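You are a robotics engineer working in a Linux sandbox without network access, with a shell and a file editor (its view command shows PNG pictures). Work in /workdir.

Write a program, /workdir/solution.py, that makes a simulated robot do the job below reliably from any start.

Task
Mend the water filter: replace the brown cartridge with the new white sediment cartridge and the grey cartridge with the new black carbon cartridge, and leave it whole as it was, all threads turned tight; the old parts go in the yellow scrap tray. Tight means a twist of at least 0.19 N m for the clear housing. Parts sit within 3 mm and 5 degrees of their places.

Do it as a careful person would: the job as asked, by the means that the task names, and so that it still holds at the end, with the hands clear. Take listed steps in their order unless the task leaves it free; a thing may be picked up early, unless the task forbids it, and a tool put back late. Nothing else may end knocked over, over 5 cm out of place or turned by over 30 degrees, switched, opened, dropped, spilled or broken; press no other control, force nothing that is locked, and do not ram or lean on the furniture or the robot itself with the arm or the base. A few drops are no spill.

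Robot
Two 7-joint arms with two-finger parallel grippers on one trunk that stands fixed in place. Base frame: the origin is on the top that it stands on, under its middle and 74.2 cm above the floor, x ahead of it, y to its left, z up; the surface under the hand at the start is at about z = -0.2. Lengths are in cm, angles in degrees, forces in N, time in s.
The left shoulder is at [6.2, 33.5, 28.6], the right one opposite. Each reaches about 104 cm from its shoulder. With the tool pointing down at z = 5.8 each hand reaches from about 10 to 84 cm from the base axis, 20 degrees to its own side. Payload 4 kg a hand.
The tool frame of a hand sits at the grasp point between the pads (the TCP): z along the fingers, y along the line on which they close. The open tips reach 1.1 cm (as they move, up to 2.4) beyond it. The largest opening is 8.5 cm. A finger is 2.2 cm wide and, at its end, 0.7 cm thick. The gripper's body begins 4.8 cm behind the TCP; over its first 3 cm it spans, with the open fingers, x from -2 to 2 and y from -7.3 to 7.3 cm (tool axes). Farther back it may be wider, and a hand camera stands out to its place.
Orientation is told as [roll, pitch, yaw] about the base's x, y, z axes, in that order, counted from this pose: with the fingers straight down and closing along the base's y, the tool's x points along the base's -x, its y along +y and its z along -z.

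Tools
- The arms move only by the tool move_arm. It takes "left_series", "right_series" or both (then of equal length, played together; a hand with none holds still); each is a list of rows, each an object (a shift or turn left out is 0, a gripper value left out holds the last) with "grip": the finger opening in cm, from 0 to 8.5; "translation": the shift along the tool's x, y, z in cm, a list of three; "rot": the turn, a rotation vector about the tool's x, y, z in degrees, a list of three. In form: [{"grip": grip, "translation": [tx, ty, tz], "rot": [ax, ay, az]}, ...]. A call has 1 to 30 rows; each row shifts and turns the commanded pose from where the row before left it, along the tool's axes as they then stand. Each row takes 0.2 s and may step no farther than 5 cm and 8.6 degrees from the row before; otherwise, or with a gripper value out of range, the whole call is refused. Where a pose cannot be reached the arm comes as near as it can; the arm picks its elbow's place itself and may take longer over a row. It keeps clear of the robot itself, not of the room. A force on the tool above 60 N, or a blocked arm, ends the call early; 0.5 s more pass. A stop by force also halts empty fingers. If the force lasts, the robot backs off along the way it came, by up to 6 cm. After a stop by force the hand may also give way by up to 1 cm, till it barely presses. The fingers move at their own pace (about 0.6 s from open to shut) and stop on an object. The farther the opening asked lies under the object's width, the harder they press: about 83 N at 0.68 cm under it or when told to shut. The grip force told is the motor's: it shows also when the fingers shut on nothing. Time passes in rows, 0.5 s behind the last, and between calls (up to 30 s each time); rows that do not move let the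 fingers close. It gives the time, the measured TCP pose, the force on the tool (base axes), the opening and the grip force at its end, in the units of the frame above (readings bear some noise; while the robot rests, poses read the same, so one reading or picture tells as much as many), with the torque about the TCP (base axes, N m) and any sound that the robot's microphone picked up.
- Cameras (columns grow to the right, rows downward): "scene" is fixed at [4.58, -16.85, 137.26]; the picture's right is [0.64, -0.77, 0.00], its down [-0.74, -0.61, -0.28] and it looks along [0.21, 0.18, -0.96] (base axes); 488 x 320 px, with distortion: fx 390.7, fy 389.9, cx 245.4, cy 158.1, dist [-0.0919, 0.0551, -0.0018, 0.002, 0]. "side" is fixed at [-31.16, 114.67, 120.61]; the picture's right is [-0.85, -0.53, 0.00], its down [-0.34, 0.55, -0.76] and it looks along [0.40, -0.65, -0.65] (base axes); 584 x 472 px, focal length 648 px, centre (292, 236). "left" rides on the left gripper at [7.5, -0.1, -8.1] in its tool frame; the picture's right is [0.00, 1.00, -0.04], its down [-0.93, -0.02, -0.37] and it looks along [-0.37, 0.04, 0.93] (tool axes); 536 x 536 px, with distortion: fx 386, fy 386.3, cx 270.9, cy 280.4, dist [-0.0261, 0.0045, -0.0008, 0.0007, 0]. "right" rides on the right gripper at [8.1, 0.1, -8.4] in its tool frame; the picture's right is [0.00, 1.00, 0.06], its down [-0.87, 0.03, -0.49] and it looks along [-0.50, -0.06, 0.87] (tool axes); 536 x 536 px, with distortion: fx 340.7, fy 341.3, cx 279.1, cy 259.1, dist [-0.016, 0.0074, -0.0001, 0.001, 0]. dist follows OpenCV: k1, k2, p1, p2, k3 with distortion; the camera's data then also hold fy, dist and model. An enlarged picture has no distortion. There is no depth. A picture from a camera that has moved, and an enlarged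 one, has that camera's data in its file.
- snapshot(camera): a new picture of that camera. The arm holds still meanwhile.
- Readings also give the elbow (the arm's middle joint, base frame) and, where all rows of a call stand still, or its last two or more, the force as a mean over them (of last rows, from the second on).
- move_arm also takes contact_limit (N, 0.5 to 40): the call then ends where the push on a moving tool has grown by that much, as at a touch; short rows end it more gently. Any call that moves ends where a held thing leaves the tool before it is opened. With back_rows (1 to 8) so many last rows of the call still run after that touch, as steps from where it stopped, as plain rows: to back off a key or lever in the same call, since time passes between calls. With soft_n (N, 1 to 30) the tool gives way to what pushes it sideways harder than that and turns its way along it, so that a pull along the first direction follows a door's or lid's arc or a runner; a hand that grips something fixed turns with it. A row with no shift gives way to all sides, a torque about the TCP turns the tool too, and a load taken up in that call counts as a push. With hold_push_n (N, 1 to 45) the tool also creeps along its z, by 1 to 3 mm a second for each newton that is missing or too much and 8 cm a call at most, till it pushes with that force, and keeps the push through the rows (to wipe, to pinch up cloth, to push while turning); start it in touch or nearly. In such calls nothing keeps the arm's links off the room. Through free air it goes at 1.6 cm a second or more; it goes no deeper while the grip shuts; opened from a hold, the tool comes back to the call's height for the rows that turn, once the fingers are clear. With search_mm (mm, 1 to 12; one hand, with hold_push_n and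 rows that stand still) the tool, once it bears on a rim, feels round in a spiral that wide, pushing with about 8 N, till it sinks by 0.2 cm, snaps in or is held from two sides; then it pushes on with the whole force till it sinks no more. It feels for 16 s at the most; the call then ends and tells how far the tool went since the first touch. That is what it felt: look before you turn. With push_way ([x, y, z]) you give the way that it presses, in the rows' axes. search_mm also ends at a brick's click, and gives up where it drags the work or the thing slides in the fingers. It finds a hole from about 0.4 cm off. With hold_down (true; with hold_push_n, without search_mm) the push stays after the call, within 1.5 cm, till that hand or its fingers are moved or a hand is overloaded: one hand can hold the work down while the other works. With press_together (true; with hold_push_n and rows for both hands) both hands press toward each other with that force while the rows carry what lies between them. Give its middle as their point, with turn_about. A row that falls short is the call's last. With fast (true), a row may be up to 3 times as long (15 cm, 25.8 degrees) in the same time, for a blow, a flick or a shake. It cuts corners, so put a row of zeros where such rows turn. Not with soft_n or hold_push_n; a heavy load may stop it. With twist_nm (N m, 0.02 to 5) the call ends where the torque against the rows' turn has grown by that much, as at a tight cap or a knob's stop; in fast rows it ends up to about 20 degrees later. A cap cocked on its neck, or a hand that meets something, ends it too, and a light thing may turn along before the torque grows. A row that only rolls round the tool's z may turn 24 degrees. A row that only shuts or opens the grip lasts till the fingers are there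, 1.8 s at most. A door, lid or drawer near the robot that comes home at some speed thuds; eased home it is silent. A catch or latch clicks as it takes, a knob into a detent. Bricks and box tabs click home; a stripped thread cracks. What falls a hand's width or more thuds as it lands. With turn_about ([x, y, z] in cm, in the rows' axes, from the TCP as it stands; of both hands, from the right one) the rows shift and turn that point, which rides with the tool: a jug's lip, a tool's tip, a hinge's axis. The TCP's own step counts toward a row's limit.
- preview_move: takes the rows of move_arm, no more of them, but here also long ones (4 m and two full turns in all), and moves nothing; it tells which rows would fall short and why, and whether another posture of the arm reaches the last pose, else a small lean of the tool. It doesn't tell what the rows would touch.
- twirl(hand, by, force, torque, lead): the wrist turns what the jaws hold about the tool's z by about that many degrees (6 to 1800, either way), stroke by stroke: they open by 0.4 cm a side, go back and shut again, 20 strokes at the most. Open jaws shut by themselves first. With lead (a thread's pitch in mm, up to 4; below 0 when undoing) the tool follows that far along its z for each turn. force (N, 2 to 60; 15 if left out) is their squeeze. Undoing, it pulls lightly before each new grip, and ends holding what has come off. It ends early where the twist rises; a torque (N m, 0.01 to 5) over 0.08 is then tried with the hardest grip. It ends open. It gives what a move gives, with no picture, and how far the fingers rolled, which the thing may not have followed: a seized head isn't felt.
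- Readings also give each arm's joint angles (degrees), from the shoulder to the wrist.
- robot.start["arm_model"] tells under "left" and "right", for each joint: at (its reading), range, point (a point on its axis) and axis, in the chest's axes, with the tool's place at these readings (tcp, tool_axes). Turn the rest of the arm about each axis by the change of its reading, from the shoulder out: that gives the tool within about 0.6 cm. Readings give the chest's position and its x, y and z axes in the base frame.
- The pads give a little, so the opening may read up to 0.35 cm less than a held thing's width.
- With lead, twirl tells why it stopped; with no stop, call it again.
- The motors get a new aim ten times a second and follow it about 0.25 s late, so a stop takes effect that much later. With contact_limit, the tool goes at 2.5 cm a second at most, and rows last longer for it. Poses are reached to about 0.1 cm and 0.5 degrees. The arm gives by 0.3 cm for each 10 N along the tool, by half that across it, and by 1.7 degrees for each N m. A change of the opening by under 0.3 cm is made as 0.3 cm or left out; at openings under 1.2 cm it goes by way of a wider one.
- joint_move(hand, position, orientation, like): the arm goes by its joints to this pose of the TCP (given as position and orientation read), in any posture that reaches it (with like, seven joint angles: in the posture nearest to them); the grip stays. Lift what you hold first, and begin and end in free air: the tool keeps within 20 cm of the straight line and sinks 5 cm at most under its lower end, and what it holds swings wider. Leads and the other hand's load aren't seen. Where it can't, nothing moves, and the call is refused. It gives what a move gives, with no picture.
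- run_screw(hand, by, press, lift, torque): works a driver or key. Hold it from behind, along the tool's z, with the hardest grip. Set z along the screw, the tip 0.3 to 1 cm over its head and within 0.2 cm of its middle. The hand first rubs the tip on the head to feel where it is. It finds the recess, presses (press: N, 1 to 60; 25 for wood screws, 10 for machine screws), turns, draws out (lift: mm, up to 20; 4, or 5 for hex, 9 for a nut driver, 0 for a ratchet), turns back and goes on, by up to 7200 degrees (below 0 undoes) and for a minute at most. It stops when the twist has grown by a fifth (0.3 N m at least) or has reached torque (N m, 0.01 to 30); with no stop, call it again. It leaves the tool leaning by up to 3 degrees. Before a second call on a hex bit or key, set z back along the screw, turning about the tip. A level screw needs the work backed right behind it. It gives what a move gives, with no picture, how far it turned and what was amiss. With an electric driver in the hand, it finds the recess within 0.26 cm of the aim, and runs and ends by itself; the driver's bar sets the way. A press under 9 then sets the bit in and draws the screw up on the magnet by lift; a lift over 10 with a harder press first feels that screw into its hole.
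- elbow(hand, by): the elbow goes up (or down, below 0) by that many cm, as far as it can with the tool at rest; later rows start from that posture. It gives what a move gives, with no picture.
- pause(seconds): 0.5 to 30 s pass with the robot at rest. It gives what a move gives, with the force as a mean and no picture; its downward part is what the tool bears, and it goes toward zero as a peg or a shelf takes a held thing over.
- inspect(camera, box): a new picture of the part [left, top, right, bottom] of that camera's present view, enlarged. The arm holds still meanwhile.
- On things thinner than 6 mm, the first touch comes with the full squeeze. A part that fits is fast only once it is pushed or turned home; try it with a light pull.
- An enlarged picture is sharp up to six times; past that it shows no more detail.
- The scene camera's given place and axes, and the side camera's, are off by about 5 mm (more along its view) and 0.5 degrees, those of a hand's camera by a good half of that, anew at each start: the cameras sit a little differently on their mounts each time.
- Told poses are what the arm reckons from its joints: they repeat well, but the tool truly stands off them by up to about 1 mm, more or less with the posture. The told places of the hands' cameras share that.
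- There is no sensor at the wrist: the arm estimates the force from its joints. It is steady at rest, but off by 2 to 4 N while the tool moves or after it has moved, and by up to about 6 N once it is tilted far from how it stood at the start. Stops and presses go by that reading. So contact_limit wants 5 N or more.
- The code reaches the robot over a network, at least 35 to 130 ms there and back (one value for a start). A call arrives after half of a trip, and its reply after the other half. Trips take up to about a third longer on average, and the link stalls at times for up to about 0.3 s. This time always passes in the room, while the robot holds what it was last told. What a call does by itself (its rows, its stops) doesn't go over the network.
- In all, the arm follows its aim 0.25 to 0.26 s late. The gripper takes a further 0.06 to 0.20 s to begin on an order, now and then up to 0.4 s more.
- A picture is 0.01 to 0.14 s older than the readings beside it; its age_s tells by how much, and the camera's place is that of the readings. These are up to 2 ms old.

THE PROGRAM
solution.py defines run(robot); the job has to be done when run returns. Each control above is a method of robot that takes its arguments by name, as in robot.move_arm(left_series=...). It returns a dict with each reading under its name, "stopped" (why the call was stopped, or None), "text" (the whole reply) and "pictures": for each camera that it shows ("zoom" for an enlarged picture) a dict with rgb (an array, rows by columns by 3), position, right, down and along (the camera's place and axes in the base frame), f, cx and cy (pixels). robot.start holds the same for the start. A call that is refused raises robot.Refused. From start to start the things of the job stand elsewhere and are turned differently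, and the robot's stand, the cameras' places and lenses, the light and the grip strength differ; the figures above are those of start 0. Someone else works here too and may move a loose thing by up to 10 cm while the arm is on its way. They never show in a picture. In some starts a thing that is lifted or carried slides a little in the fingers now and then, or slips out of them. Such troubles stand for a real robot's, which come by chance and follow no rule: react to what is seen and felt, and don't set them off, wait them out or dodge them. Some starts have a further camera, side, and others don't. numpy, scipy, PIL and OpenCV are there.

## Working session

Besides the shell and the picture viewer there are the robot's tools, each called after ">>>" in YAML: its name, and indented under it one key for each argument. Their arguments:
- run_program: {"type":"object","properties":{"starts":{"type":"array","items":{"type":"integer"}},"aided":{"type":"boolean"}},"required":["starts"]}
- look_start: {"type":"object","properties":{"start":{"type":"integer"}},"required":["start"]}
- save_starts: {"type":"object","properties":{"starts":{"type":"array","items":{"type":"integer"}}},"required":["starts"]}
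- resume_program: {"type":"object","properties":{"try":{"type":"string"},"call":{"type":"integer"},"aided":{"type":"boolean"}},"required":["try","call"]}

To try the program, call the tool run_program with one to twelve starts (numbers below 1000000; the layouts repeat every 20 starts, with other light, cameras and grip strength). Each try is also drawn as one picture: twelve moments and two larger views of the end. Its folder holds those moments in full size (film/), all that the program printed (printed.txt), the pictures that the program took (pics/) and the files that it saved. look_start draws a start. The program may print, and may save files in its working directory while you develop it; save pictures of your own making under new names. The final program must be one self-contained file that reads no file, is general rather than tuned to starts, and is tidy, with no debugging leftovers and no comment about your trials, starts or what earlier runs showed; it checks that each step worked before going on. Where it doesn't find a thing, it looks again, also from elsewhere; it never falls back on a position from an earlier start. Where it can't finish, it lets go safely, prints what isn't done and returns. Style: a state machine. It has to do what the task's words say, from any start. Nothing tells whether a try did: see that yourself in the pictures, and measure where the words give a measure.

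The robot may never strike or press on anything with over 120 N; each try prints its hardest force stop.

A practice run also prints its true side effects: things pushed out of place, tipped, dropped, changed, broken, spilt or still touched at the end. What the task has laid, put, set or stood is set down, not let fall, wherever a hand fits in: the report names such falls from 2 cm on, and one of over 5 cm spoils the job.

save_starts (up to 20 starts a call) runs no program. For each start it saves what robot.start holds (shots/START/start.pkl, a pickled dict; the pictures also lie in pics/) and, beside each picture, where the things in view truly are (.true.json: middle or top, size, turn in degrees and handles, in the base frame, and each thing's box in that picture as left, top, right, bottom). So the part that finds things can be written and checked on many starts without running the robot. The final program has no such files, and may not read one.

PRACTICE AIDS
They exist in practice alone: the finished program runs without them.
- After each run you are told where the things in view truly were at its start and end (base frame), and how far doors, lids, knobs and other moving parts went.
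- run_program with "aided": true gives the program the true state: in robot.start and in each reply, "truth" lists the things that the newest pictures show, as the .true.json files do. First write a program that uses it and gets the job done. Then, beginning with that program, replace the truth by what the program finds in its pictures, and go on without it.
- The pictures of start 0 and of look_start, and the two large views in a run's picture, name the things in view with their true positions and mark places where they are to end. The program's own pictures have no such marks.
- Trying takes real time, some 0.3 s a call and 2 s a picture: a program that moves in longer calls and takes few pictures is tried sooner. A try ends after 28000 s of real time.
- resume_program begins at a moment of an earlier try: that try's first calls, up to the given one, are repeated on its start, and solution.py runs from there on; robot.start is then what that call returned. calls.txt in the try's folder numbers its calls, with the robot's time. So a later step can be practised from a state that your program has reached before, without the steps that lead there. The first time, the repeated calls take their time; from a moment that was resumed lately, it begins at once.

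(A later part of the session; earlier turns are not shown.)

```bash
cd /workdir && ls && wc -l src/* && cat build.sh sims.sh && cat src/a_head.py src/b_view.py
```

```text
__pycache__
brief.py
build.sh
dev.py
hist.py
lg.sh
lib0.py
mo.py
mont.py
pics
pr.sh
quick.py
rd.py
runs
shots
show_truth.py
sim.py
sims.sh
solution.py
src
start0
t1.py
t10.py
t11.py
t2.py
t3.py
t4.py
t5.py
t6.py
t7.py
t7b.py
t8.py
t9.py
vd.py
view
  240 src/a_head.py
  135 src/b_view.py
  316 src/c_find.py
  206 src/d_arm.py
  109 src/e_bench.py
  248 src/f_plan.py
  247 src/g_eyes.py
  396 src/h_job.py
  122 src/z_debug.py
 2019 total
#!/bin/bash
# ./build.sh            -> final solution.py ;  ./build.sh dbg [names using truth]
cd /workdir; cat src/[a-y]_*.py > solution.py
if [ "$1" = dbg ]; then cat src/z_debug.py >> solution.py; [ -f extra.py ] && cat extra.py >> solution.py; fi
python3 -m py_compile solution.py && wc -l solution.py
#!/bin/bash
export OMP_NUM_THREADS=1 OPENBLAS_NUM_THREADS=1; cd /workdir; m=$(( ($2+$3)/2 ))
(python3 sim.py $1 $(seq $2 $m) > /tmp/a 2>&1 & python3 sim.py $1 $(seq $((m+1)) $3) >/tmp/b 2>&1; wait); cat /tmp/a /tmp/b | grep -v "OK . [0-9.]* t[0-9]* cpu[0-9]*  " | cut -c1-420; echo "OK: $(cat /tmp/a /tmp/b | grep -c ' OK ')"
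"""Mend the water filter: swap both cartridges, scrap the old ones and close the filter again.

Lengths are in cm, angles in degrees and forces in N, in the base frame unless said otherwise.
"""
from collections import Counter
from copy import copy
from dataclasses import dataclass, replace
from enum import Enum, auto
from itertools import combinations, product

import cv2
import numpy as np
from scipy.optimize import least_squares
from scipy.spatial.distance import cdist
from scipy.spatial.transform import Rotation


@dataclass(frozen=True)
class Kind:
    """A kind of part, with its size at scale 1."""
    name: str
    colour: str
    radius: float
    height: float
    rims: tuple         # its circular edges, as shares of its height and of its radius
    seat_level: float   # height of its foot over the deck when it is in place
    bite: float         # how far the fingertips go down its sides
    reversible: bool    # whether either end may be up


HOUSING = Kind("clear housing", "any", 2.65, 11.7, ((0, 1), (0.11, 1.03), (0.115, 0.9), (1, 0.99)), 0.0, 3.8, False)
CAP = Kind("blue end cap", "blue", 1.46, 1.9, ((0, 1), (0, 0.42), (1, 0.91)), 8.8, 1.55, False)
BROWN = Kind("brown cartridge", "brown", 1.72, 8.8, ((0, 1), (0, 0.41), (1, 1), (1, 0.41)), 0.0, 4.8, True)
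GREY = replace(BROWN, name="grey cartridge", colour="any")
WHITE = replace(BROWN, name="white sediment cartridge", colour="white")
BLACK = replace(BROWN, name="black carbon cartridge", colour="black")

# The filter's design at scale 1; its true scale is measured from the spacing of its seats.
SEAT_SPACING = 10.2
BASE_SIZE = np.array([22.4, 10.2, 3.7])
POST_RADIUS, POST_HEIGHT = 0.6, 10.1
RING_RADIUS, RING_HEIGHT = 2.25, 0.95
SPOUT_CENTRE, SPOUT_SIZE = np.array([12.3, 2.8, 3.9]), np.array([5.8, 1.0, 7.8])
THREAD_PITCH, THREAD_TURN = 0.3, 720.0

TRAY_SIDE, TRAY_HEIGHT, TRAY_FLOOR = 13.6, 2.5, 0.4
LEAFLET_WIDTH, LEAFLET_HEIGHT, LEAFLET_LEAN, LEAFLET_DEPTH = 42.0, 26.5, 13.5, 20.5
BOARD_THICKNESS = 1.0
MAST_FOOT = np.array([-2.0, 0.0, 0.0])

WIDE_OPEN = 8.5
SQUEEZE = 1.0               # how far under a part's width the fingers are told to close
CONFIRMED = 0.18            # the likeness from which on a part counts as seen where it is expected
RECOGNISED = 0.3            # and anywhere else
TOUCH = 6.0                 # the force that counts as a touch
BRACE_FORCE = 30.0          # with which one hand holds the filter down
TIGHT_TWIST = 0.5           # N m: well over the 0.19 asked, as the reading is coarse

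UP = np.array([0.0, 0.0, 1.0])
ACROSS = np.array([0.0, 1.0, 0.0])
FINGERS_DOWN = np.diag([-1.0, 1.0, -1.0])


class Setback(Exception):
    """A step did not work out; the state machine takes stock and tries again."""


# ---------------------------------------------------------------- geometry

def unit(v):
    return v / np.maximum(np.linalg.norm(v, axis=-1, keepdims=True), 1e-9)


def heading(degrees):
    return np.array([np.cos(np.radians(degrees)), np.sin(np.radians(degrees)), 0.0])


def bearing(v):
    return float(np.degrees(np.arctan2(v[1], v[0])))


def level_distance(a, b):
    return float(np.hypot(a[0] - b[0], a[1] - b[1]))


def at_height(point, z):
    return np.array([point[0], point[1], z])


def turn(axis, degrees):
    """The rotation about an axis by an angle, or a stack of them for an array of angles."""
    return Rotation.from_rotvec(np.multiply.outer(np.radians(degrees), axis)).as_matrix()


def tool_axes(yaw, lean=0.0):
    """Tool axes with the fingers down, then tipped by `lean` about the line that they close on."""
    return turn(UP, yaw) @ FINGERS_DOWN @ turn(ACROSS, lean)


def angle_between(a, b):
    return float(np.degrees(np.arccos(np.clip(a @ b, -1, 1))))


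@dataclass
class Pose:
    """A position and axes, or a stack of them."""
    position: np.ndarray
    axes: np.ndarray

    @staticmethod
    def stack(poses):
        return Pose(np.array([pose.position for pose in poses]), np.array([pose.axes for pose in poses]))

    def __getitem__(self, index):
        return Pose(self.position[index], self.axes[index])

    def shifted(self, shift):
        return Pose(self.position + shift, self.axes)

    def raised(self, height):
        return self.shifted(UP * height)

    def turned(self, rotation, pivot):
        return Pose(pivot + rotation @ (self.position - pivot), rotation @ self.axes)

    def carry(self, points):
        """Points given in this pose's frame, in the base frame."""
        return self.position[..., None, :] + np.asarray(points) @ np.swapaxes(self.axes, -1, -2)


@dataclass
class Balls:
    centres: np.ndarray
    radii: np.ndarray

    def distance(self, points):
        centres = self.centres.reshape(-1, 3)
        gaps = cdist(points.reshape(-1, 3), centres) - np.resize(self.radii, len(centres))
        return gaps.min(1).reshape(points.shape[:-1])


def _box_distance(excess):
    return np.linalg.norm(np.maximum(excess, 0), axis=-1) + np.minimum(excess.max(axis=-1), 0)


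@dataclass
class Box:
    centre: np.ndarray
    axes: np.ndarray
    size: np.ndarray

    def distance(self, points):
        return _box_distance(np.abs((points - self.centre) @ self.axes) - np.asarray(self.size) / 2)

    def outline(self, _eye, grown=0.0):
        """The corners, which enclose its silhouette from anywhere."""
        corners = np.array(list(product((-1, 1), repeat=3))) * (np.asarray(self.size) / 2 + grown)
        return Pose(self.centre, self.axes).carry(corners)

    def contour(self, eye):
        """Points round the silhouette of a level box seen from above, its corners left out."""
        half, eye = np.asarray(self.size) / 2, (eye - self.centre) @ self.axes
        points = []
        for x, y in ((1, 0), (0, 1), (-1, 0), (0, -1)):
            level = -1 if eye[:2] @ (x, y) > half[:2] @ np.abs((x, y)) else 1
            points += [(x - y * run, y + x * run, level) for run in np.linspace(-0.75, 0.75, 14)]
        return Pose(self.centre, self.axes).carry(points * half)


@dataclass
class Cylinder:
    centre: np.ndarray
    axis: np.ndarray
    radius: float
    height: float

    @property
    def top(self):
        return self.centre + self.axis * self.height / 2

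    @property
    def foot(self):
        return self.centre - self.axis * self.height / 2

    @property
    def upright(self):
        return abs(self.axis[2]) > 0.9

    @property
    def rise(self):
        """How far it reaches above, and below, its centre."""
        return abs(self.axis[2]) * self.height / 2 + np.hypot(*self.axis[:2]) * self.radius

    def distance(self, points):
        offset = points - self.centre
        along = offset @ self.axis
        across = np.linalg.norm(offset - along[..., None] * self.axis, axis=-1)
        return _box_distance(np.stack([across - self.radius, np.abs(along) - self.height / 2], -1))

    def out_of(self, pose):
        """This cylinder, given in a pose's frame, in the base frame."""
        return replace(self, centre=pose.position + pose.axes @ self.centre, axis=pose.axes @ self.axis)

    def into(self, pose):
        return replace(self, centre=(self.centre - pose.position) @ pose.axes, axis=self.axis @ pose.axes)

    def outline(self, eye, grown=0.0, count=12):
        """Points round the silhouette seen from `eye`: foot arc, side, top arc, side.

        Centre and axis may be stacks of many poses.
        """
        radius, half = self.radius + grown, self.height / 2 + grown
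        centre, axis = self.centre[..., None, :], self.axis[..., None, :]
        rise = np.sum((eye - centre) * axis, -1, keepdims=True)
        across = eye - centre - rise * axis + 1e-6
        facing = unit(across)
        sideways = np.cross(axis, facing)
        tangent = np.arccos(np.minimum(radius / np.linalg.norm(across, axis=-1, keepdims=True), 0.999))
        run = np.linspace(-1, 1, 2 * count + 1)[1::2, None]

        def point(angle, level):
            return centre + level * axis + radius * (np.cos(angle) * facing + np.sin(angle) * sideways)

        def arc(end):
            far_side = np.pi + end * run * (np.pi - tangent)
            return point(np.where(rise * end > half, far_side, -end * run * tangent), end * half)

        return np.concatenate([arc(-1), point(tangent, run * half), arc(1), point(-tangent, -run * half)], -2)

    def circle(self, radius, count=24):
        """Points round a circle on the top face."""
        first = unit(np.cross(self.axis, [0.6, 0.8, 0.1]))
        angle = np.linspace(0, 2 * np.pi, count, endpoint=False)[:, None]
        return self.top + radius * (np.cos(angle) * first + np.sin(angle) * np.cross(self.axis, first))


def standing(foot, radius, height):
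    return Cylinder(foot + UP * height / 2, UP, radius, height)


# ---------------------------------------------------------------- pictures

def ramp(value, low, high):
    return np.clip((value - low) / (high - low), 0, 1)


def fingertip(opening):
    """How far the fingertips reach beyond the TCP."""
    return float(np.sqrt(5.715 ** 2 - (opening / 2 - 0.49) ** 2) - 3.25)


class View:
    """A picture freed of lens distortion and colour cast, and the place it was taken from."""

    def __init__(self, picture, mount=None):
        self.focal = np.array([picture["f"], picture.get("fy", picture["f"])])
        self.middle = np.array([picture["cx"], picture["cy"]]) - 0.5
        lens = np.array([[self.focal[0], 0, self.middle[0]], [0, self.focal[1], self.middle[1]], [0, 0, 1]])
        distortion = np.asarray(picture.get("dist", np.zeros(5)), float)
        rgb = cv2.undistort(np.asarray(picture["rgb"], np.float32) + 8, lens, distortion)
        self.shown = cv2.erode((rgb.min(-1) > 7).astype(np.uint8), np.ones((5, 5)), borderValue=0)
        self.log = np.log(np.maximum(cv2.GaussianBlur(rgb, (0, 0), 0.8), 8))
        cast = np.zeros(3, np.float32)
        pixels = self.log[::4, ::4].reshape(-1, 3)
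        for spread in (0.35, 0.2, 0.15):
            grey = pixels[(np.ptp(pixels - cast, axis=1) < spread) & (pixels.mean(1) > 4.3)]
            if len(grey) > 300:
                cast = np.median(grey - grey.mean(1, keepdims=True), 0)
        self.log -= cast
        self.rgb = np.exp(self.log)
        self.told_origin = np.asarray(picture["position"], float)
        self.told_axes = np.column_stack([picture["right"], picture["down"], picture["along"]])
        self.mount = np.zeros(6) if mount is None else mount
        self._colours, self._edges = {}, {}

    @property
    def origin(self):
        return self.told_origin + self.told_axes @ self.mount[:3]

    @property
    def axes(self):
        return self.told_axes @ cv2.Rodrigues(np.radians(self.mount[3:]))[0]

    def project(self, points):
        local = (points - self.origin) @ self.axes
        return local[..., :2] / np.maximum(local[..., 2:], 0.1) * self.focal + self.middle

    def sample(self, image, pixels):
        flat = np.clip(pixels, -9, 9999).reshape(-1, 2).astype(np.float32)
        padded = np.concatenate([flat, np.zeros((256 - len(flat) % 256, 2), np.float32)])
        values = cv2.remap(image, padded.reshape(-1, 256, 2), None, cv2.INTER_LINEAR)
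        return values.reshape(len(padded), -1)[:len(flat)].reshape(pixels.shape[:-1] + image.shape[2:])

    def shows(self, pixels):
        return self.sample(self.shown, pixels) > 0

    def look_up(self, colour, points):
        """How much of a colour there is at these points, and whether they are in view."""
        pixels = self.project(points)
        return self.sample(self.colour(colour), pixels), self.shows(pixels)

    def hide_balls(self, balls):
        for centre, radius in zip(balls.centres, balls.radii):
            depth = (centre - self.origin) @ self.axes[:, 2]
            if depth > radius + 2:
                column, row = self.project(centre)
                cv2.circle(self.shown, (int(column), int(row)), int(radius / depth * self.focal[0]) + 2, 0, -1)

    def hide_hull(self, points):
        if np.all((points - self.origin) @ self.axes[:, 2] > -3):
            pixels = np.clip(self.project(points), -3e4, 3e4).astype(np.int32)
            cv2.fillConvexPoly(self.shown, cv2.convexHull(pixels), 0)

    def without(self, shapes, grown=0.2):
        """This view with some things blotted out."""
        view = copy(self)
        view.shown = self.shown.copy()
        for shape in shapes:
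            view.hide_hull(shape.outline(self.origin, grown))
        return view

    def hide_fingers(self, pose, opening):
        tip, gap = fingertip(opening), opening / 2
        for side in (-1, 1):
            pad = [(x, side * (gap + y), tip + z) for x in (-1.3, 1.3) for y in (-0.15, 1.0) for z in (0.2, -4.0)]
            link = [(x, side * (gap + y), tip + z) for x in (-1.6, 1.6)
                    for y, z in ((0.9, -0.8), (0.4, -4.0), (0.4, -7.5), (4.2, -7.5), (3.8, -4.0))]
            for shape in (pad, link):
                self.hide_hull(pose.carry(shape))
        self.hide_hull(pose.carry(list(product((-2.1, 2.1), (-5, 5), (-4.8, -7)))))

    def edges(self, spread):
        """A map of edges, faint or strong alike, spread over so many pixels.

        Each pixel holds a vector at twice the angle of the edge's normal, of length 1 on a clear edge.
        """
        if 0 not in self._edges:
            smooth, patch = cv2.GaussianBlur(self.rgb, (0, 0), 0.7), np.ones((5, 5))
            dx, dy = cv2.Sobel(smooth, -1, 1, 0) / 8, cv2.Sobel(smooth, -1, 0, 1) / 8
            doubled = np.dstack([(dx * dx - dy * dy).mean(-1), (2 * dx * dy).mean(-1)])
            power = np.linalg.norm(doubled, axis=-1)
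            ridge = power - cv2.morphologyEx(power, cv2.MORPH_OPEN, patch)
            grain = 2 + 6 * float(np.percentile(power[::3, ::3], 30))
            self._edges[0] = unit(doubled) * (ridge / (cv2.dilate(power, patch) + grain))[..., None]
        if spread not in self._edges:
            wide = cv2.GaussianBlur(self._edges[0], (0, 0), spread) * float(np.hypot(spread, 1))
            self._edges[spread] = wide / np.maximum(np.linalg.norm(wide, axis=-1, keepdims=True), 1)
        return self._edges[spread]

    def colour(self, name):
        """A map, from 0 to 1, of how well each pixel has the named colour; "any" favours places with edges."""
        if name not in self._colours:
            self._colours[name] = self._make_colour(name).astype(np.float32)
        return self._colours[name]

    def _make_colour(self, name):
        red, green, blue = np.moveaxis(self.log, -1, 0)
        light = self.log.mean(-1)
        if name == "blue":
            return ramp(np.minimum(0.6 * (blue - red), blue - green), 0.12, 0.42)
        if name == "green":
            return ramp(green - np.maximum(red, blue), 0.1, 0.35)
        if name == "yellow":
            return ramp(np.minimum(red, green) - blue, 0.6, 1.15) * ramp(light, 3.7, 4.0)
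        if name == "neutral":
            return ramp(np.ptp(self.log, axis=-1), 0.38, 0.22)
        if name == "white":
            return self.colour("neutral") * ramp(light, 4.6, 5.4)
        if name == "black":
            return np.maximum(ramp(self.log.max(-1), 4.6, 4.0), self.colour("green"))
        if name == "brown":
            return ramp(red - blue, 0.0, 0.6)
        return 0.5 + cv2.GaussianBlur(np.sum(self.edges(1) ** 2, -1) * self.shown, (0, 0), 12)
```

```bash
cd /workdir && cat src/d_arm.py src/e_bench.py
```

```text
# ---------------------------------------------------------------- the arms

class Link:
    """The robot's controls, and its newest readings."""

    def __init__(self, robot):
        self.robot = robot
        self.readings = dict(robot.start)

    def call(self, control, **arguments):
        try:
            reply = getattr(self.robot, control)(**arguments)
        except self.robot.Refused as refusal:
            raise Setback(f"the robot refused a call ({refusal})") from refusal
        self.readings.update(reply)
        return reply

    def picture(self, camera):
        return self.call("snapshot", camera=camera)["pictures"][camera]


def hand_balls(opening):
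    """Rows of (x, y, z, radius) that enclose a hand with a little to spare, in the tool frame."""
    tip, gap = fingertip(opening), opening / 2
    half = [(x, gap + 0.35, tip - back, 0.65) for x in (-0.55, 0.55) for back in (0.6, 1.6)]
    half += [(0, gap + 0.9, tip - 2.9, 1.4), (0, gap + 1.6, tip - 4.5, 1.9),
             (0, 5.3, -6.2, 2.3), (0, 2.2, -6.4, 2.3), (5.5, 2.5, -17, 3.6)]
    middle = [(0, 0, -9.5, 4.4), (0, 0, -14, 4.9), (0, 0, -19, 5.2), (0, 0, -25, 5.6),
              (8, 0, -8.5, 3.3), (5, 0, -11, 3.0)]
    return np.array(half + [(x, -y, z, radius) for x, y, z, radius in half] + middle)


class Arm:
    """One arm: its geometry with the elbow up, its moves, and the part that it holds."""

    def __init__(self, link, side):
        self.link, self.side = link, side
        self.sign = 1 if side == "left" else -1
        model = link.readings["arm_model"][side]
        points = np.array([*model["point"], model["tcp"]]) + link.readings["chest position"]
        self.shoulder = at_height(points[0], points[1][2])
        self.lengths = np.linalg.norm(np.diff(points[1::2], axis=0), axis=1)
        self.limits = np.array(model["range"]) + np.outer([5, 5, 5, 1.5, 5, 3, 8], [1, -1])
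        self.limits[3, 0], self.limits[5, 0] = 25, 12
        self.mount = np.zeros(6)
        self.part = None
        self.load = None

    def reading(self, name):
        return np.array(self.link.readings[f"{self.side}_{name}"], float)

    @property
    def pose(self):
        axes = Rotation.from_euler("xyz", self.reading("orientation"), degrees=True).as_matrix()
        return Pose(self.reading("position"), axes @ FINGERS_DOWN)

    @property
    def joints(self):
        return self.reading("joint angles")

    @property
    def opening(self):
        return float(self.reading("width"))

    @property
    def squeezing(self):
        return self.reading("grip_force") > 6

    @property
    def held(self):
        """The held part's shape in the base frame."""
        return self.load.out_of(self.pose)

    def solve(self, pose):
        """The joint angles that reach a pose with the elbow straight up."""
        upper, fore, hand = self.lengths
        x, y, z = np.moveaxis(pose.position - hand * pose.axes[..., 2] - self.shoulder, -1, 0)
        swing = np.arctan2(y, x)
        bend = np.arccos(np.clip((x * x + y * y + z * z - upper ** 2 - fore ** 2) / (2 * upper * fore), -1, 1))
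        pitch = np.arctan2(np.hypot(x, y), z) - np.arctan2(fore * np.sin(bend), upper + fore * np.cos(bend))
        forearm = turn(UP, np.degrees(swing)) @ turn(ACROSS, np.degrees(pitch + bend))
        wrist = np.swapaxes(forearm, -1, -2) @ pose.axes
        twist = np.arctan2(wrist[..., 1, 2], wrist[..., 0, 2])
        nod = np.arccos(np.clip(wrist[..., 2, 2], -1, 1))
        roll = np.arctan2(-wrist[..., 2, 1], wrist[..., 2, 0])
        sign = self.sign
        return np.degrees(np.stack([-sign * swing, pitch, 0 * pitch, bend, sign * twist, nod, sign * roll], -1))

    def reaches(self, joints):
        return np.all((joints > self.limits[:, 0]) & (joints < self.limits[:, 1]), -1)

    def chain(self, joints):
        """The elbow, the wrist and the tool's pose at these joint angles."""
        upper, fore, hand = self.lengths
        q, sign = np.moveaxis(joints, -1, 0), self.sign
        axes = turn(UP, -sign * q[0]) @ turn(ACROSS, q[1])
        elbow = self.shoulder + upper * axes[..., 2]
        axes = axes @ turn(UP, sign * q[2]) @ turn(ACROSS, q[3])
        wrist = elbow + fore * axes[..., 2]
        axes = axes @ turn(UP, sign * q[4]) @ turn(ACROSS, q[5]) @ turn(UP, sign * q[6] + 180)
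        return elbow, wrist, Pose(wrist + hand * axes[..., 2], axes)

    def balls(self, joints, opening, load=None):
        """Balls that enclose the arm, its hand and a load at these joint angles."""
        elbow, wrist, pose = self.chain(joints)
        local = hand_balls(opening)
        if load is not None:
            span = max(load.height / 2 - 0.8 * load.radius, 0)
            local = np.vstack([local] + [(*(load.centre + load.axis * along), 1.2 * load.radius)
                                         for along in np.linspace(-span, span, 4)])
        links = [end + (elbow - end) * share for end in (wrist, self.shoulder) for share in np.linspace(0, 1, 6)]
        return Balls(np.concatenate([pose.carry(local[:, :3]), np.stack(links, -2)], -2),
                     np.concatenate([local[:, 3], np.full(len(links), 7.0)]))

    @property
    def body(self):
        return self.balls(self.joints, self.opening)

    def act(self, control, **arguments):
        """Make a call; returns why it stopped early, if it did."""
        stopped = self.link.call(control, **arguments)["stopped"]
        if self.part and not self.squeezing:
            self.link.call("pause", seconds=0.5)
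            if not self.squeezing:
                part = self.give_up_part(Place.LOST)
                raise Setback(f"the {part.kind.name} slipped out of the fingers")
        return stopped

    def give_up_part(self, place):
        """Note that the held part has left the hand."""
        part = self.part
        part.shape, part.place = self.held, place
        self.part = self.load = None
        return part

    def play(self, rows, **options):
        for first in range(0, len(rows), 30):
            stopped = self.act("move_arm", **{f"{self.side}_series": rows[first:first + 30]}, **options)
            if stopped:
                return stopped
        return None

    def move(self, goal, step=2.0, **options):
        """Go straight to a pose in rows of that length."""
        start = self.pose
        shift = goal.position - start.position
        spin = Rotation.from_matrix(start.axes.T @ goal.axes).as_rotvec(degrees=True)
        count = int(np.ceil(max(np.linalg.norm(shift) / step, np.linalg.norm(spin) / 6, 1)))
        rows = []
        for index in range(count):
            axes = start.axes @ Rotation.from_rotvec(spin * index / count, degrees=True).as_matrix()
            rows.append({"translation": (shift @ axes / count).tolist(), "rot": (spin / count).tolist()})
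        return self.play(rows, **options)

    def glide(self, goal):
        """Go straight to a pose through free air, and correct what is left."""
        for _ in range(3):
            if self.move(goal):
                raise Setback("the hand was stopped on its way")
            probes = [(0, 0, 0), (0, 0, 8)]
            if np.linalg.norm(self.pose.carry(probes) - goal.carry(probes), axis=1).max() < 0.12:
                break

    def swing(self, start, end):
        """Go from one set of joint angles to another, in legs on which the tool keeps near a straight line."""
        poses = self.chain(np.linspace(start, end, 9))[2]
        path = poses.position
        stray = np.linalg.norm(path - np.linspace(path[0], path[-1], 9), axis=1).max()
        if stray > 10 or path[:, 2].min() < path[[0, -1], 2].min() - 2.5:
            self.swing(start, (start + end) / 2)
            self.swing((start + end) / 2, end)
            return
        angles = Rotation.from_matrix(poses.axes[-1] @ FINGERS_DOWN).as_euler("xyz", degrees=True)
        if self.act("joint_move", hand=self.side, position=path[-1].tolist(), orientation=angles.tolist(),
                    like=end.tolist()):
            raise Setback("the arm was stopped on its way")

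    def feel(self, goal, step=0.5):
        """Go slowly toward a pose; returns whether something is in the way.

        The force reading is coarse, so a touch counts only once it is felt a second time.
        """
        while self.move(goal, step, contact_limit=TOUCH):
            onward = unit(goal.position - self.pose.position) * 0.6
            if self.move(self.pose.shifted(onward), 0.1, contact_limit=TOUCH):
                return True
        return False

    def roll(self, degrees, step, lead=0.0, **options):
        """Turn about the tool's z, following a thread of that pitch."""
        count = int(np.ceil(abs(degrees) / step))
        row = {"rot": [0, 0, degrees / count], "translation": [0, 0, lead * degrees / count / 360]}
        return self.play([row] * count, **options)

    def press(self, force, rows=8, **options):
        """Push with a force; returns whether something snapped home."""
        self.play([{}] * rows, hold_push_n=force, **options)
        return self.heard("snap")

    def heard(self, sound):
        return any("heard" in line and sound in line for line in self.link.readings["text"].splitlines())

    def grip(self, opening):
        self.play([{"grip": float(np.clip(opening, 0, WIDE_OPEN))}])


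# ---------------------------------------------------------------- what is where

class Place(Enum):
    LOST = auto()
    LOOSE = auto()
    HELD = auto()
    SEATED = auto()
    SCRAPPED = auto()


@dataclass(eq=False)
class Part:
    kind: Kind
    seat: "Seat"
    place: Place
    shape: Cylinder = None


class Seat:
    """One of the filter's two seats, with the parts that belong to it."""

    def __init__(self, side, old, new):
        self.side = side
        self.housing, self.cap, self.old = (Part(kind, self, Place.SEATED) for kind in (HOUSING, CAP, old))
        self.new = Part(new, self, Place.LOST)
        self.parts = [self.housing, self.cap, self.old, self.new]
        self.tight = False


class Bench:
    """All that is known of the things on the bench."""

    def __init__(self):
        self.seats = [Seat(-1, BROWN, WHITE), Seat(1, GREY, BLACK)]
        self.parts = [part for seat in self.seats for part in seat.parts]
        self.deck = None        # pose of the base's top between the seats, with x toward the spout
        self.scale = 1.0
        self.in_doubt = False   # whether the filter or the tray has left its place
        self.tray = None
        self.fixtures = []
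        self.spots = None       # points of the board and the table with clear, flat ground round them

    @property
    def board(self):
        return self.deck.position[2] - BASE_SIZE[2] * self.scale

    @property
    def table(self):
        return self.board - BOARD_THICKNESS

    @property
    def ceiling(self):
        """The height over which things are carried."""
        return self.deck.position[2] + HOUSING.height * self.scale + 3.5

    def socket(self, seat, deck=None):
        deck = deck or self.deck
        return deck.position + deck.axes[:, 0] * seat.side * SEAT_SPACING / 2 * self.scale

    def ring(self, seat, deck=None):
        return standing(self.socket(seat, deck), RING_RADIUS * self.scale, RING_HEIGHT * self.scale)

    def post(self, seat):
        return standing(self.socket(seat), POST_RADIUS * self.scale, POST_HEIGHT * self.scale)

    def upright(self, kind, foot):
        return standing(foot, kind.radius * self.scale, kind.height * self.scale)

    def home(self, part, deck=None):
        """A part's shape when it is in its place on the filter."""
        return self.upright(part.kind, self.socket(part.seat, deck) + UP * part.kind.seat_level * self.scale)

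    def marks(self, seat, deck=None):
        """The blue things that show at a seat: its cap, and its ring unless the housing covers it."""
        return ([self.home(seat.cap, deck)] * (seat.cap.place is Place.SEATED)
                + [self.ring(seat, deck)] * (seat.housing.place is not Place.SEATED))

    def in_tray(self, part):
        offset = (part.shape.centre - self.tray.centre) @ self.tray.axes
        return bool(np.all(np.abs(offset[:2]) < self.tray.size[:2] / 2 - 1))

    def set_deck(self, deck):
        self.deck = deck
        for part in self.parts:
            if part.place is Place.SEATED:
                part.shape = self.home(part)

    def filter_shapes(self):
        deck, scale = self.deck, self.scale
        return [Box(deck.position - UP * BASE_SIZE[2] * scale / 2, deck.axes, BASE_SIZE * scale),
                Box(deck.position + deck.axes @ SPOUT_CENTRE * scale, deck.axes, SPOUT_SIZE * scale)]

    def tray_walls(self):
        if self.tray is None:
            return []
        tray = self.tray
        return [Box(tray.centre + tray.axes[:, index] * side * (tray.size[index] / 2 - 0.3), tray.axes,
                    np.where(np.arange(3) == index, 0.6, tray.size)) for index in (0, 1) for side in (-1, 1)]

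    def things(self, without=()):
        """The shapes of all that stands on the bench, but for the given parts."""
        parts = [part.shape for part in self.parts if part.place not in (Place.LOST, Place.HELD) and part not in without]
        posts = [self.post(seat) for seat in self.seats if not set(seat.parts) <= set(without)]
        return parts + posts + self.filter_shapes() + self.tray_walls() + self.fixtures

    def ground(self, level=None):
        return Box(UP * ((self.board if level is None else level) - 50.4), np.eye(3), (999, 999, 100))
```

```bash
cd /workdir && cat src/f_plan.py
```

```text
# ---------------------------------------------------------------- planning and moving

BLOCKED = 1000.0    # a cost from which on a pose cannot be used
STEEPEST_LEAN = 70


def crowding(balls, obstacles, margin=2.5):
    """For each pose of a stack of balls, a cost that grows as they come near the obstacles."""
    gaps = np.array([(shape.distance(balls.centres) - balls.radii).min(-1) for shape in obstacles])
    return (np.maximum(margin - gaps, 0) ** 2).sum(0) + BLOCKED * (gaps.min(0) < 0)


def open_width(shape):
    return min(2 * shape.radius + 2.4, WIDE_OPEN)


def grasps(part, lean, skew=0):
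    """All poses that hold a part across its axis near one end, the tool leaning against that axis.

    With a skew they are turned about the vertical; a lying part then swivels into the closing fingers.
    """
    shape = part.shape
    if shape.upright:
        frames = tool_axes(np.arange(0, 360, 12))
    else:
        level = unit(np.cross(UP, shape.axis))
        ends = (1, -1) if part.kind.reversible else (1,)
        frames = np.array([np.column_stack([np.cross(y, z), y, z])
                           for z in np.outer(ends, -shape.axis) for y in (level, -level)])
    behind = shape.radius - 1.15
    corner = behind * np.cos(np.radians(lean)) + 1.1 * abs(np.sin(np.radians(lean)))
    pivot = shape.centre - frames[..., 2] * (shape.height / 2 - part.kind.bite + corner)
    axes = turn(UP, skew) @ frames @ turn(ACROSS, lean)
    return Pose(pivot - axes[..., 2] * (fingertip(2 * shape.radius) - behind), axes)


def in_hand(part, pose):
    """A part's shape in the tool frame once the fingers have closed on it and centred it."""
    load = part.shape.into(pose)
    axis = unit(load.axis * [1, 0, 1])
    if part.kind.reversible and axis @ (load.centre - UP * fingertip(2 * load.radius) / 2) > 0:
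        axis = -axis
    return replace(load, centre=load.centre * [1, 0, 1], axis=axis)


def standing_lean(load):
    """The lean of the tool at which a held part stands upright."""
    return float(np.degrees(np.arctan2(load.axis[0], -load.axis[2])))


def placements(load, feet):
    """Poses that stand a held part on each of these points, or lay it there if it cannot be stood up."""
    lean = standing_lean(load)
    if abs(lean) > STEEPEST_LEAN:
        lean -= 90 * np.sign(lean)
    axes = tool_axes(np.arange(0, 360, 15), lean)
    centres = np.asarray(feet) + UP * replace(load, axis=axes[0] @ load.axis).rise
    return Pose((centres[:, None] - axes @ load.centre).reshape(-1, 3), np.tile(axes, (len(centres), 1, 1)))


class Pilot:
    """Chooses poses that the arms can take without touching anything, and brings them there."""

    def __init__(self, bench, arms):
        self.bench, self.arms = bench, arms
        self.holder = None      # the arm that is holding the filter down
        self.variety = 0.0      # grows when a step fails, so that it is not tried the same way again
        self.random = np.random.default_rng(0)

    def other(self, arm):
        return self.arms[arm is self.arms[0]]

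    def obstacles(self, without=(), ground=None):
        if self.bench.deck is None:
            return [self.bench.ground(LEAFLET_HEIGHT)]
        return self.bench.things(without) + [self.bench.ground(ground)]

    def rest_pose(self, arm):
        """A pose beside the arm's own shoulder, out of the other arm's way."""
        bearings = arm.sign * np.array([55, 30, 5, -20])
        poses = Pose(at_height(arm.shoulder, 37) + 24 * turn(UP, bearings)[..., 0], tool_axes(bearings + 180))
        costs = crowding(arm.balls(arm.solve(poses), WIDE_OPEN), self.bench.fixtures + [self.bench.ground(0)], 6)
        return poses[int(np.argmin(costs))]

    def parked_body(self, arm):
        """The room that an arm takes up while the other one works."""
        return arm.body if arm is self.holder else arm.balls(arm.solve(self.rest_pose(arm)), WIDE_OPEN)

    def column_costs(self, arm, poses, opening, foot_level, obstacles):
        """The cost of each pose and of the way straight up from it, until a foot at that level clears all."""
        rise = max(self.bench.ceiling - foot_level, 3)
        column = np.array([arm.solve(poses.raised(rise * share)) for share in (0, 0.2, 0.45, 0.7, 1)])
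        costs = BLOCKED * ~arm.reaches(column).all(0)
        for joints in column:
            free = costs < BLOCKED
            if free.any():
                costs[free] = np.maximum(costs[free], crowding(arm.balls(joints[free], opening), obstacles))
        costs += self.variety * self.random.random(len(costs))
        return costs + (np.ptp(column[..., 4:], axis=0).max(-1) / 50) ** 3 + (column[0, :, 6] / 150) ** 4

    def best_placement(self, arm, load, feet, foot_costs, without=()):
        poses = placements(load, feet)
        level = min(foot[2] for foot in feet)
        obstacles = self.obstacles(without, min(level, self.bench.board)) + [self.parked_body(self.other(arm))]
        costs = self.column_costs(arm, poses, 2 * load.radius + 1.5, level, obstacles)
        costs += np.repeat(foot_costs + self.variety * self.random.random(len(feet)), len(costs) // len(feet))
        return costs.min(), poses[int(np.argmin(costs))]

    def best_grasp(self, part, arms, leans, targets, without=()):
        """The arm and the grasp with which to bring a part to one of the points that `targets(arm)` lists."""
        best = (BLOCKED, None, None)
        level = part.shape.centre[2] - part.shape.rise
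        beside = part.seat.parts if part.place is Place.SEATED else [part]
        for arm in arms:
            obstacles = self.obstacles(beside, min(level, self.bench.board)) + [self.parked_body(self.other(arm))]
            feet, foot_costs = targets(arm)
            for lean, skew in product(leans if len(feet) else (), (0,) if part.shape.upright else (0, 14, -14)):
                poses = grasps(part, lean, skew)
                costs = self.column_costs(arm, poses, open_width(part.shape), level, obstacles) + 0.4 * abs(skew)
                costs += 0.3 * abs(lean) if part.shape.upright else 60 * (abs(lean) > STEEPEST_LEAN)
                costs += 0.1 * level_distance(arm.shoulder, part.shape.centre) + self.variety * self.random.random()
                if costs.min() < best[0]:
                    pose = poses[int(np.argmin(costs))]
                    cost = costs.min() + self.best_placement(arm, in_hand(part, pose), feet, foot_costs,
                                                             [part, *without])[0]
                    best = min(best, (cost, arm, pose), key=lambda option: option[0])
        return best[1:]

    def parking_spots(self, arm, part, keep_free):
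        """Free points of the bench within the arm's reach, and how unwelcome each is."""
        bench = self.bench
        spots = bench.spots[np.abs(np.linalg.norm((bench.spots - arm.shoulder)[:, :2], axis=1) - 45) < 19]
        margins = [(shape, 5) for shape in bench.filter_shapes()] + [(shape, 9) for shape in bench.fixtures]
        margins += [(bench.tray, 6), (keep_free, 3)] + [(bench.home(seat.housing), 8) for seat in bench.seats]
        margins += [(other.shape, 8 if other.shape.axis[2] > 0.9 else 20) for other in bench.parts
                    if other is not part and other.place is Place.LOOSE]
        costs = 0.2 * np.linalg.norm(spots - bench.socket(part.seat), axis=1) + 3 * (spots[:, 2] < bench.board - 0.5)
        for shape, margin in margins:
            gap = np.minimum(shape.distance(spots + UP * 1.5), shape.distance(spots + UP * 14)) - part.shape.radius
            costs += 0.4 * np.maximum(margin - gap, 0) ** 2 + BLOCKED * (gap < 1.5)
        hand = Balls(spots[:, None] + np.outer(part.shape.height + np.arange(8, 50, 8), UP), 6.0)
        costs += crowding(hand, bench.things([part]) + [keep_free], 4)
        chosen = []
        for index in np.argsort(costs):
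            if costs[index] < BLOCKED and all(level_distance(spots[index], spots[other]) > 3 for other in chosen):
                chosen.append(index)
            if len(chosen) == 24:
                break
        return spots[chosen], costs[chosen]

    def tray_spots(self, part):
        """Points on the tray's floor, the corners first so that room is left for more."""
        bench, tray = self.bench, self.bench.tray
        room = np.array(tray.size[:2]) / 2 - part.shape.radius - 1.8
        offsets = np.array([(x, y) for x in (-1, 0, 1) for y in (-1, 0, 1)])
        floor = np.full((len(offsets), 1), TRAY_FLOOR - tray.size[2] / 2)
        spots = Pose(tray.centre, tray.axes).carry(np.hstack([offsets * room, floor]))
        others = [other.shape for other in bench.parts if other is not part and other.place in (Place.LOOSE, Place.SCRAPPED)]
        costs = 3.0 * (offsets == 0).sum(1)
        if others:
            costs += crowding(Balls(spots[:, None] + UP * 1.5, part.shape.radius + 0.6), others, 4)
        return spots, costs

    def stroke(self, arm, seat, holder_body):
        """The best stroke for turning a housing with this arm: its cost, its middle pose and its angle."""
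        poses = grasps(replace(seat.housing, shape=self.bench.home(seat.housing)), 0)
        obstacles = self.obstacles(seat.parts) + [holder_body]
        costs = self.column_costs(arm, poses, 2 * HOUSING.radius * self.bench.scale + 1.5,
                                  self.bench.deck.position[2], obstacles)
        options = []
        for half in (6, 5, 4):
            worst = np.max([np.roll(costs, shift) for shift in range(-half, half + 1)], 0) + 5 * (6 - half)
            options.append((worst.min(), poses[int(np.argmin(worst))], 2 * half * 360 / len(costs)))
        return min(options, key=lambda option: option[0])

    def best_brace(self, arm):
        """The cost and the pose with which this arm's shut fingers best press on the deck between the seats."""
        bench = self.bench
        options = []
        for side, skew, tilt, roll in product((-1, 1), range(-45, 46, 15), (35, 42, 50), (-110, -90, -70, 70, 90, 110)):
            axes = tool_axes(bearing(side * bench.deck.axes[:, 1]) + skew, tilt) @ turn(UP, roll)
            point = bench.deck.position + side * 2.6 * bench.scale * bench.deck.axes[:, 1]
            options.append(Pose(point + UP * 0.6 - axes[:, 2] * fingertip(0), axes))
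        poses = Pose.stack(options)
        housings = [bench.home(seat.housing) for seat in bench.seats]
        costs = self.column_costs(arm, poses.raised(1.0), 0, bench.deck.position[2], self.obstacles() + housings)
        best = (BLOCKED, None)
        for index in np.argsort(costs)[:12]:
            if costs[index] < best[0]:
                body = arm.balls(arm.solve(poses[index]), 0)
                cost = costs[index] + sum(self.stroke(self.other(arm), seat, body)[0] for seat in bench.seats)
                best = min(best, (cost, poses[index]), key=lambda option: option[0])
        return best

    def aloft(self, arm, pose):
        """The pose, raised until the fingers and their load are over everything on the bench."""
        lowest = pose.position[2] - 2.5
        if arm.load is not None:
            load = arm.load.out_of(pose)
            lowest = min(lowest, load.centre[2] - load.rise)
        return pose.raised(max(self.bench.ceiling - lowest, 0)) if self.bench.deck else pose

    def rise(self, arm):
        goal = self.aloft(arm, arm.pose)
        if goal.position[2] > arm.pose.position[2] + 0.5 and arm.move(goal):
            raise Setback("the hand was stopped on its way up")

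    def travel(self, arm, goal):
        """Bring a hand to a pose over the bench, by the simplest route on which nothing is in the way."""
        self.rise(arm)
        obstacles = self.obstacles() + [self.other(arm).body]
        rest = self.rest_pose(arm)
        best = (np.inf, None)
        for lift, detour in product((0, 7, 14), ([], [rest])):
            stops = ([arm.pose.raised(lift), *detour, goal.raised(lift)] if lift else detour) + [goal]
            route = [arm.joints] + [joints for joints in arm.solve(Pose.stack(stops)) if arm.reaches(joints)]
            samples = np.concatenate([np.linspace(a, b, 20)[1:] for a, b in zip(route, route[1:])])
            cost = crowding(arm.balls(samples, arm.opening, arm.load), obstacles, 2).max() + len(route) + lift / 10
            cost += 0.3 * self.variety * self.random.random()
            best = min(best, (cost, route), key=lambda option: option[0])
        cost, route = best
        if cost > max(BLOCKED, crowding(arm.balls(arm.joints, arm.opening, arm.load), obstacles, 2) + 8):
            raise Setback("there is no clear way for the arm")
        for start, end in zip(route, route[1:]):
            arm.swing(start, end)

    def rest(self, arm):
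        if arm is self.holder:
            self.holder = None
        goal = self.rest_pose(arm)
        if np.linalg.norm(arm.pose.position - goal.position) > 3:
            self.travel(arm, goal)

    def release(self):
        """Stop holding the filter down; the working arm gets out of the way first."""
        if self.holder:
            self.rest(self.other(self.holder))
            self.rest(self.holder)

    def make_room(self, arm):
        """Free an arm for work: it stops holding the filter, and the other one, if idle, gets out of its way."""
        if self.other(arm) is not self.holder:
            self.rest(self.other(arm))
        if arm is self.holder:
            self.holder = None
            self.rise(arm)
```

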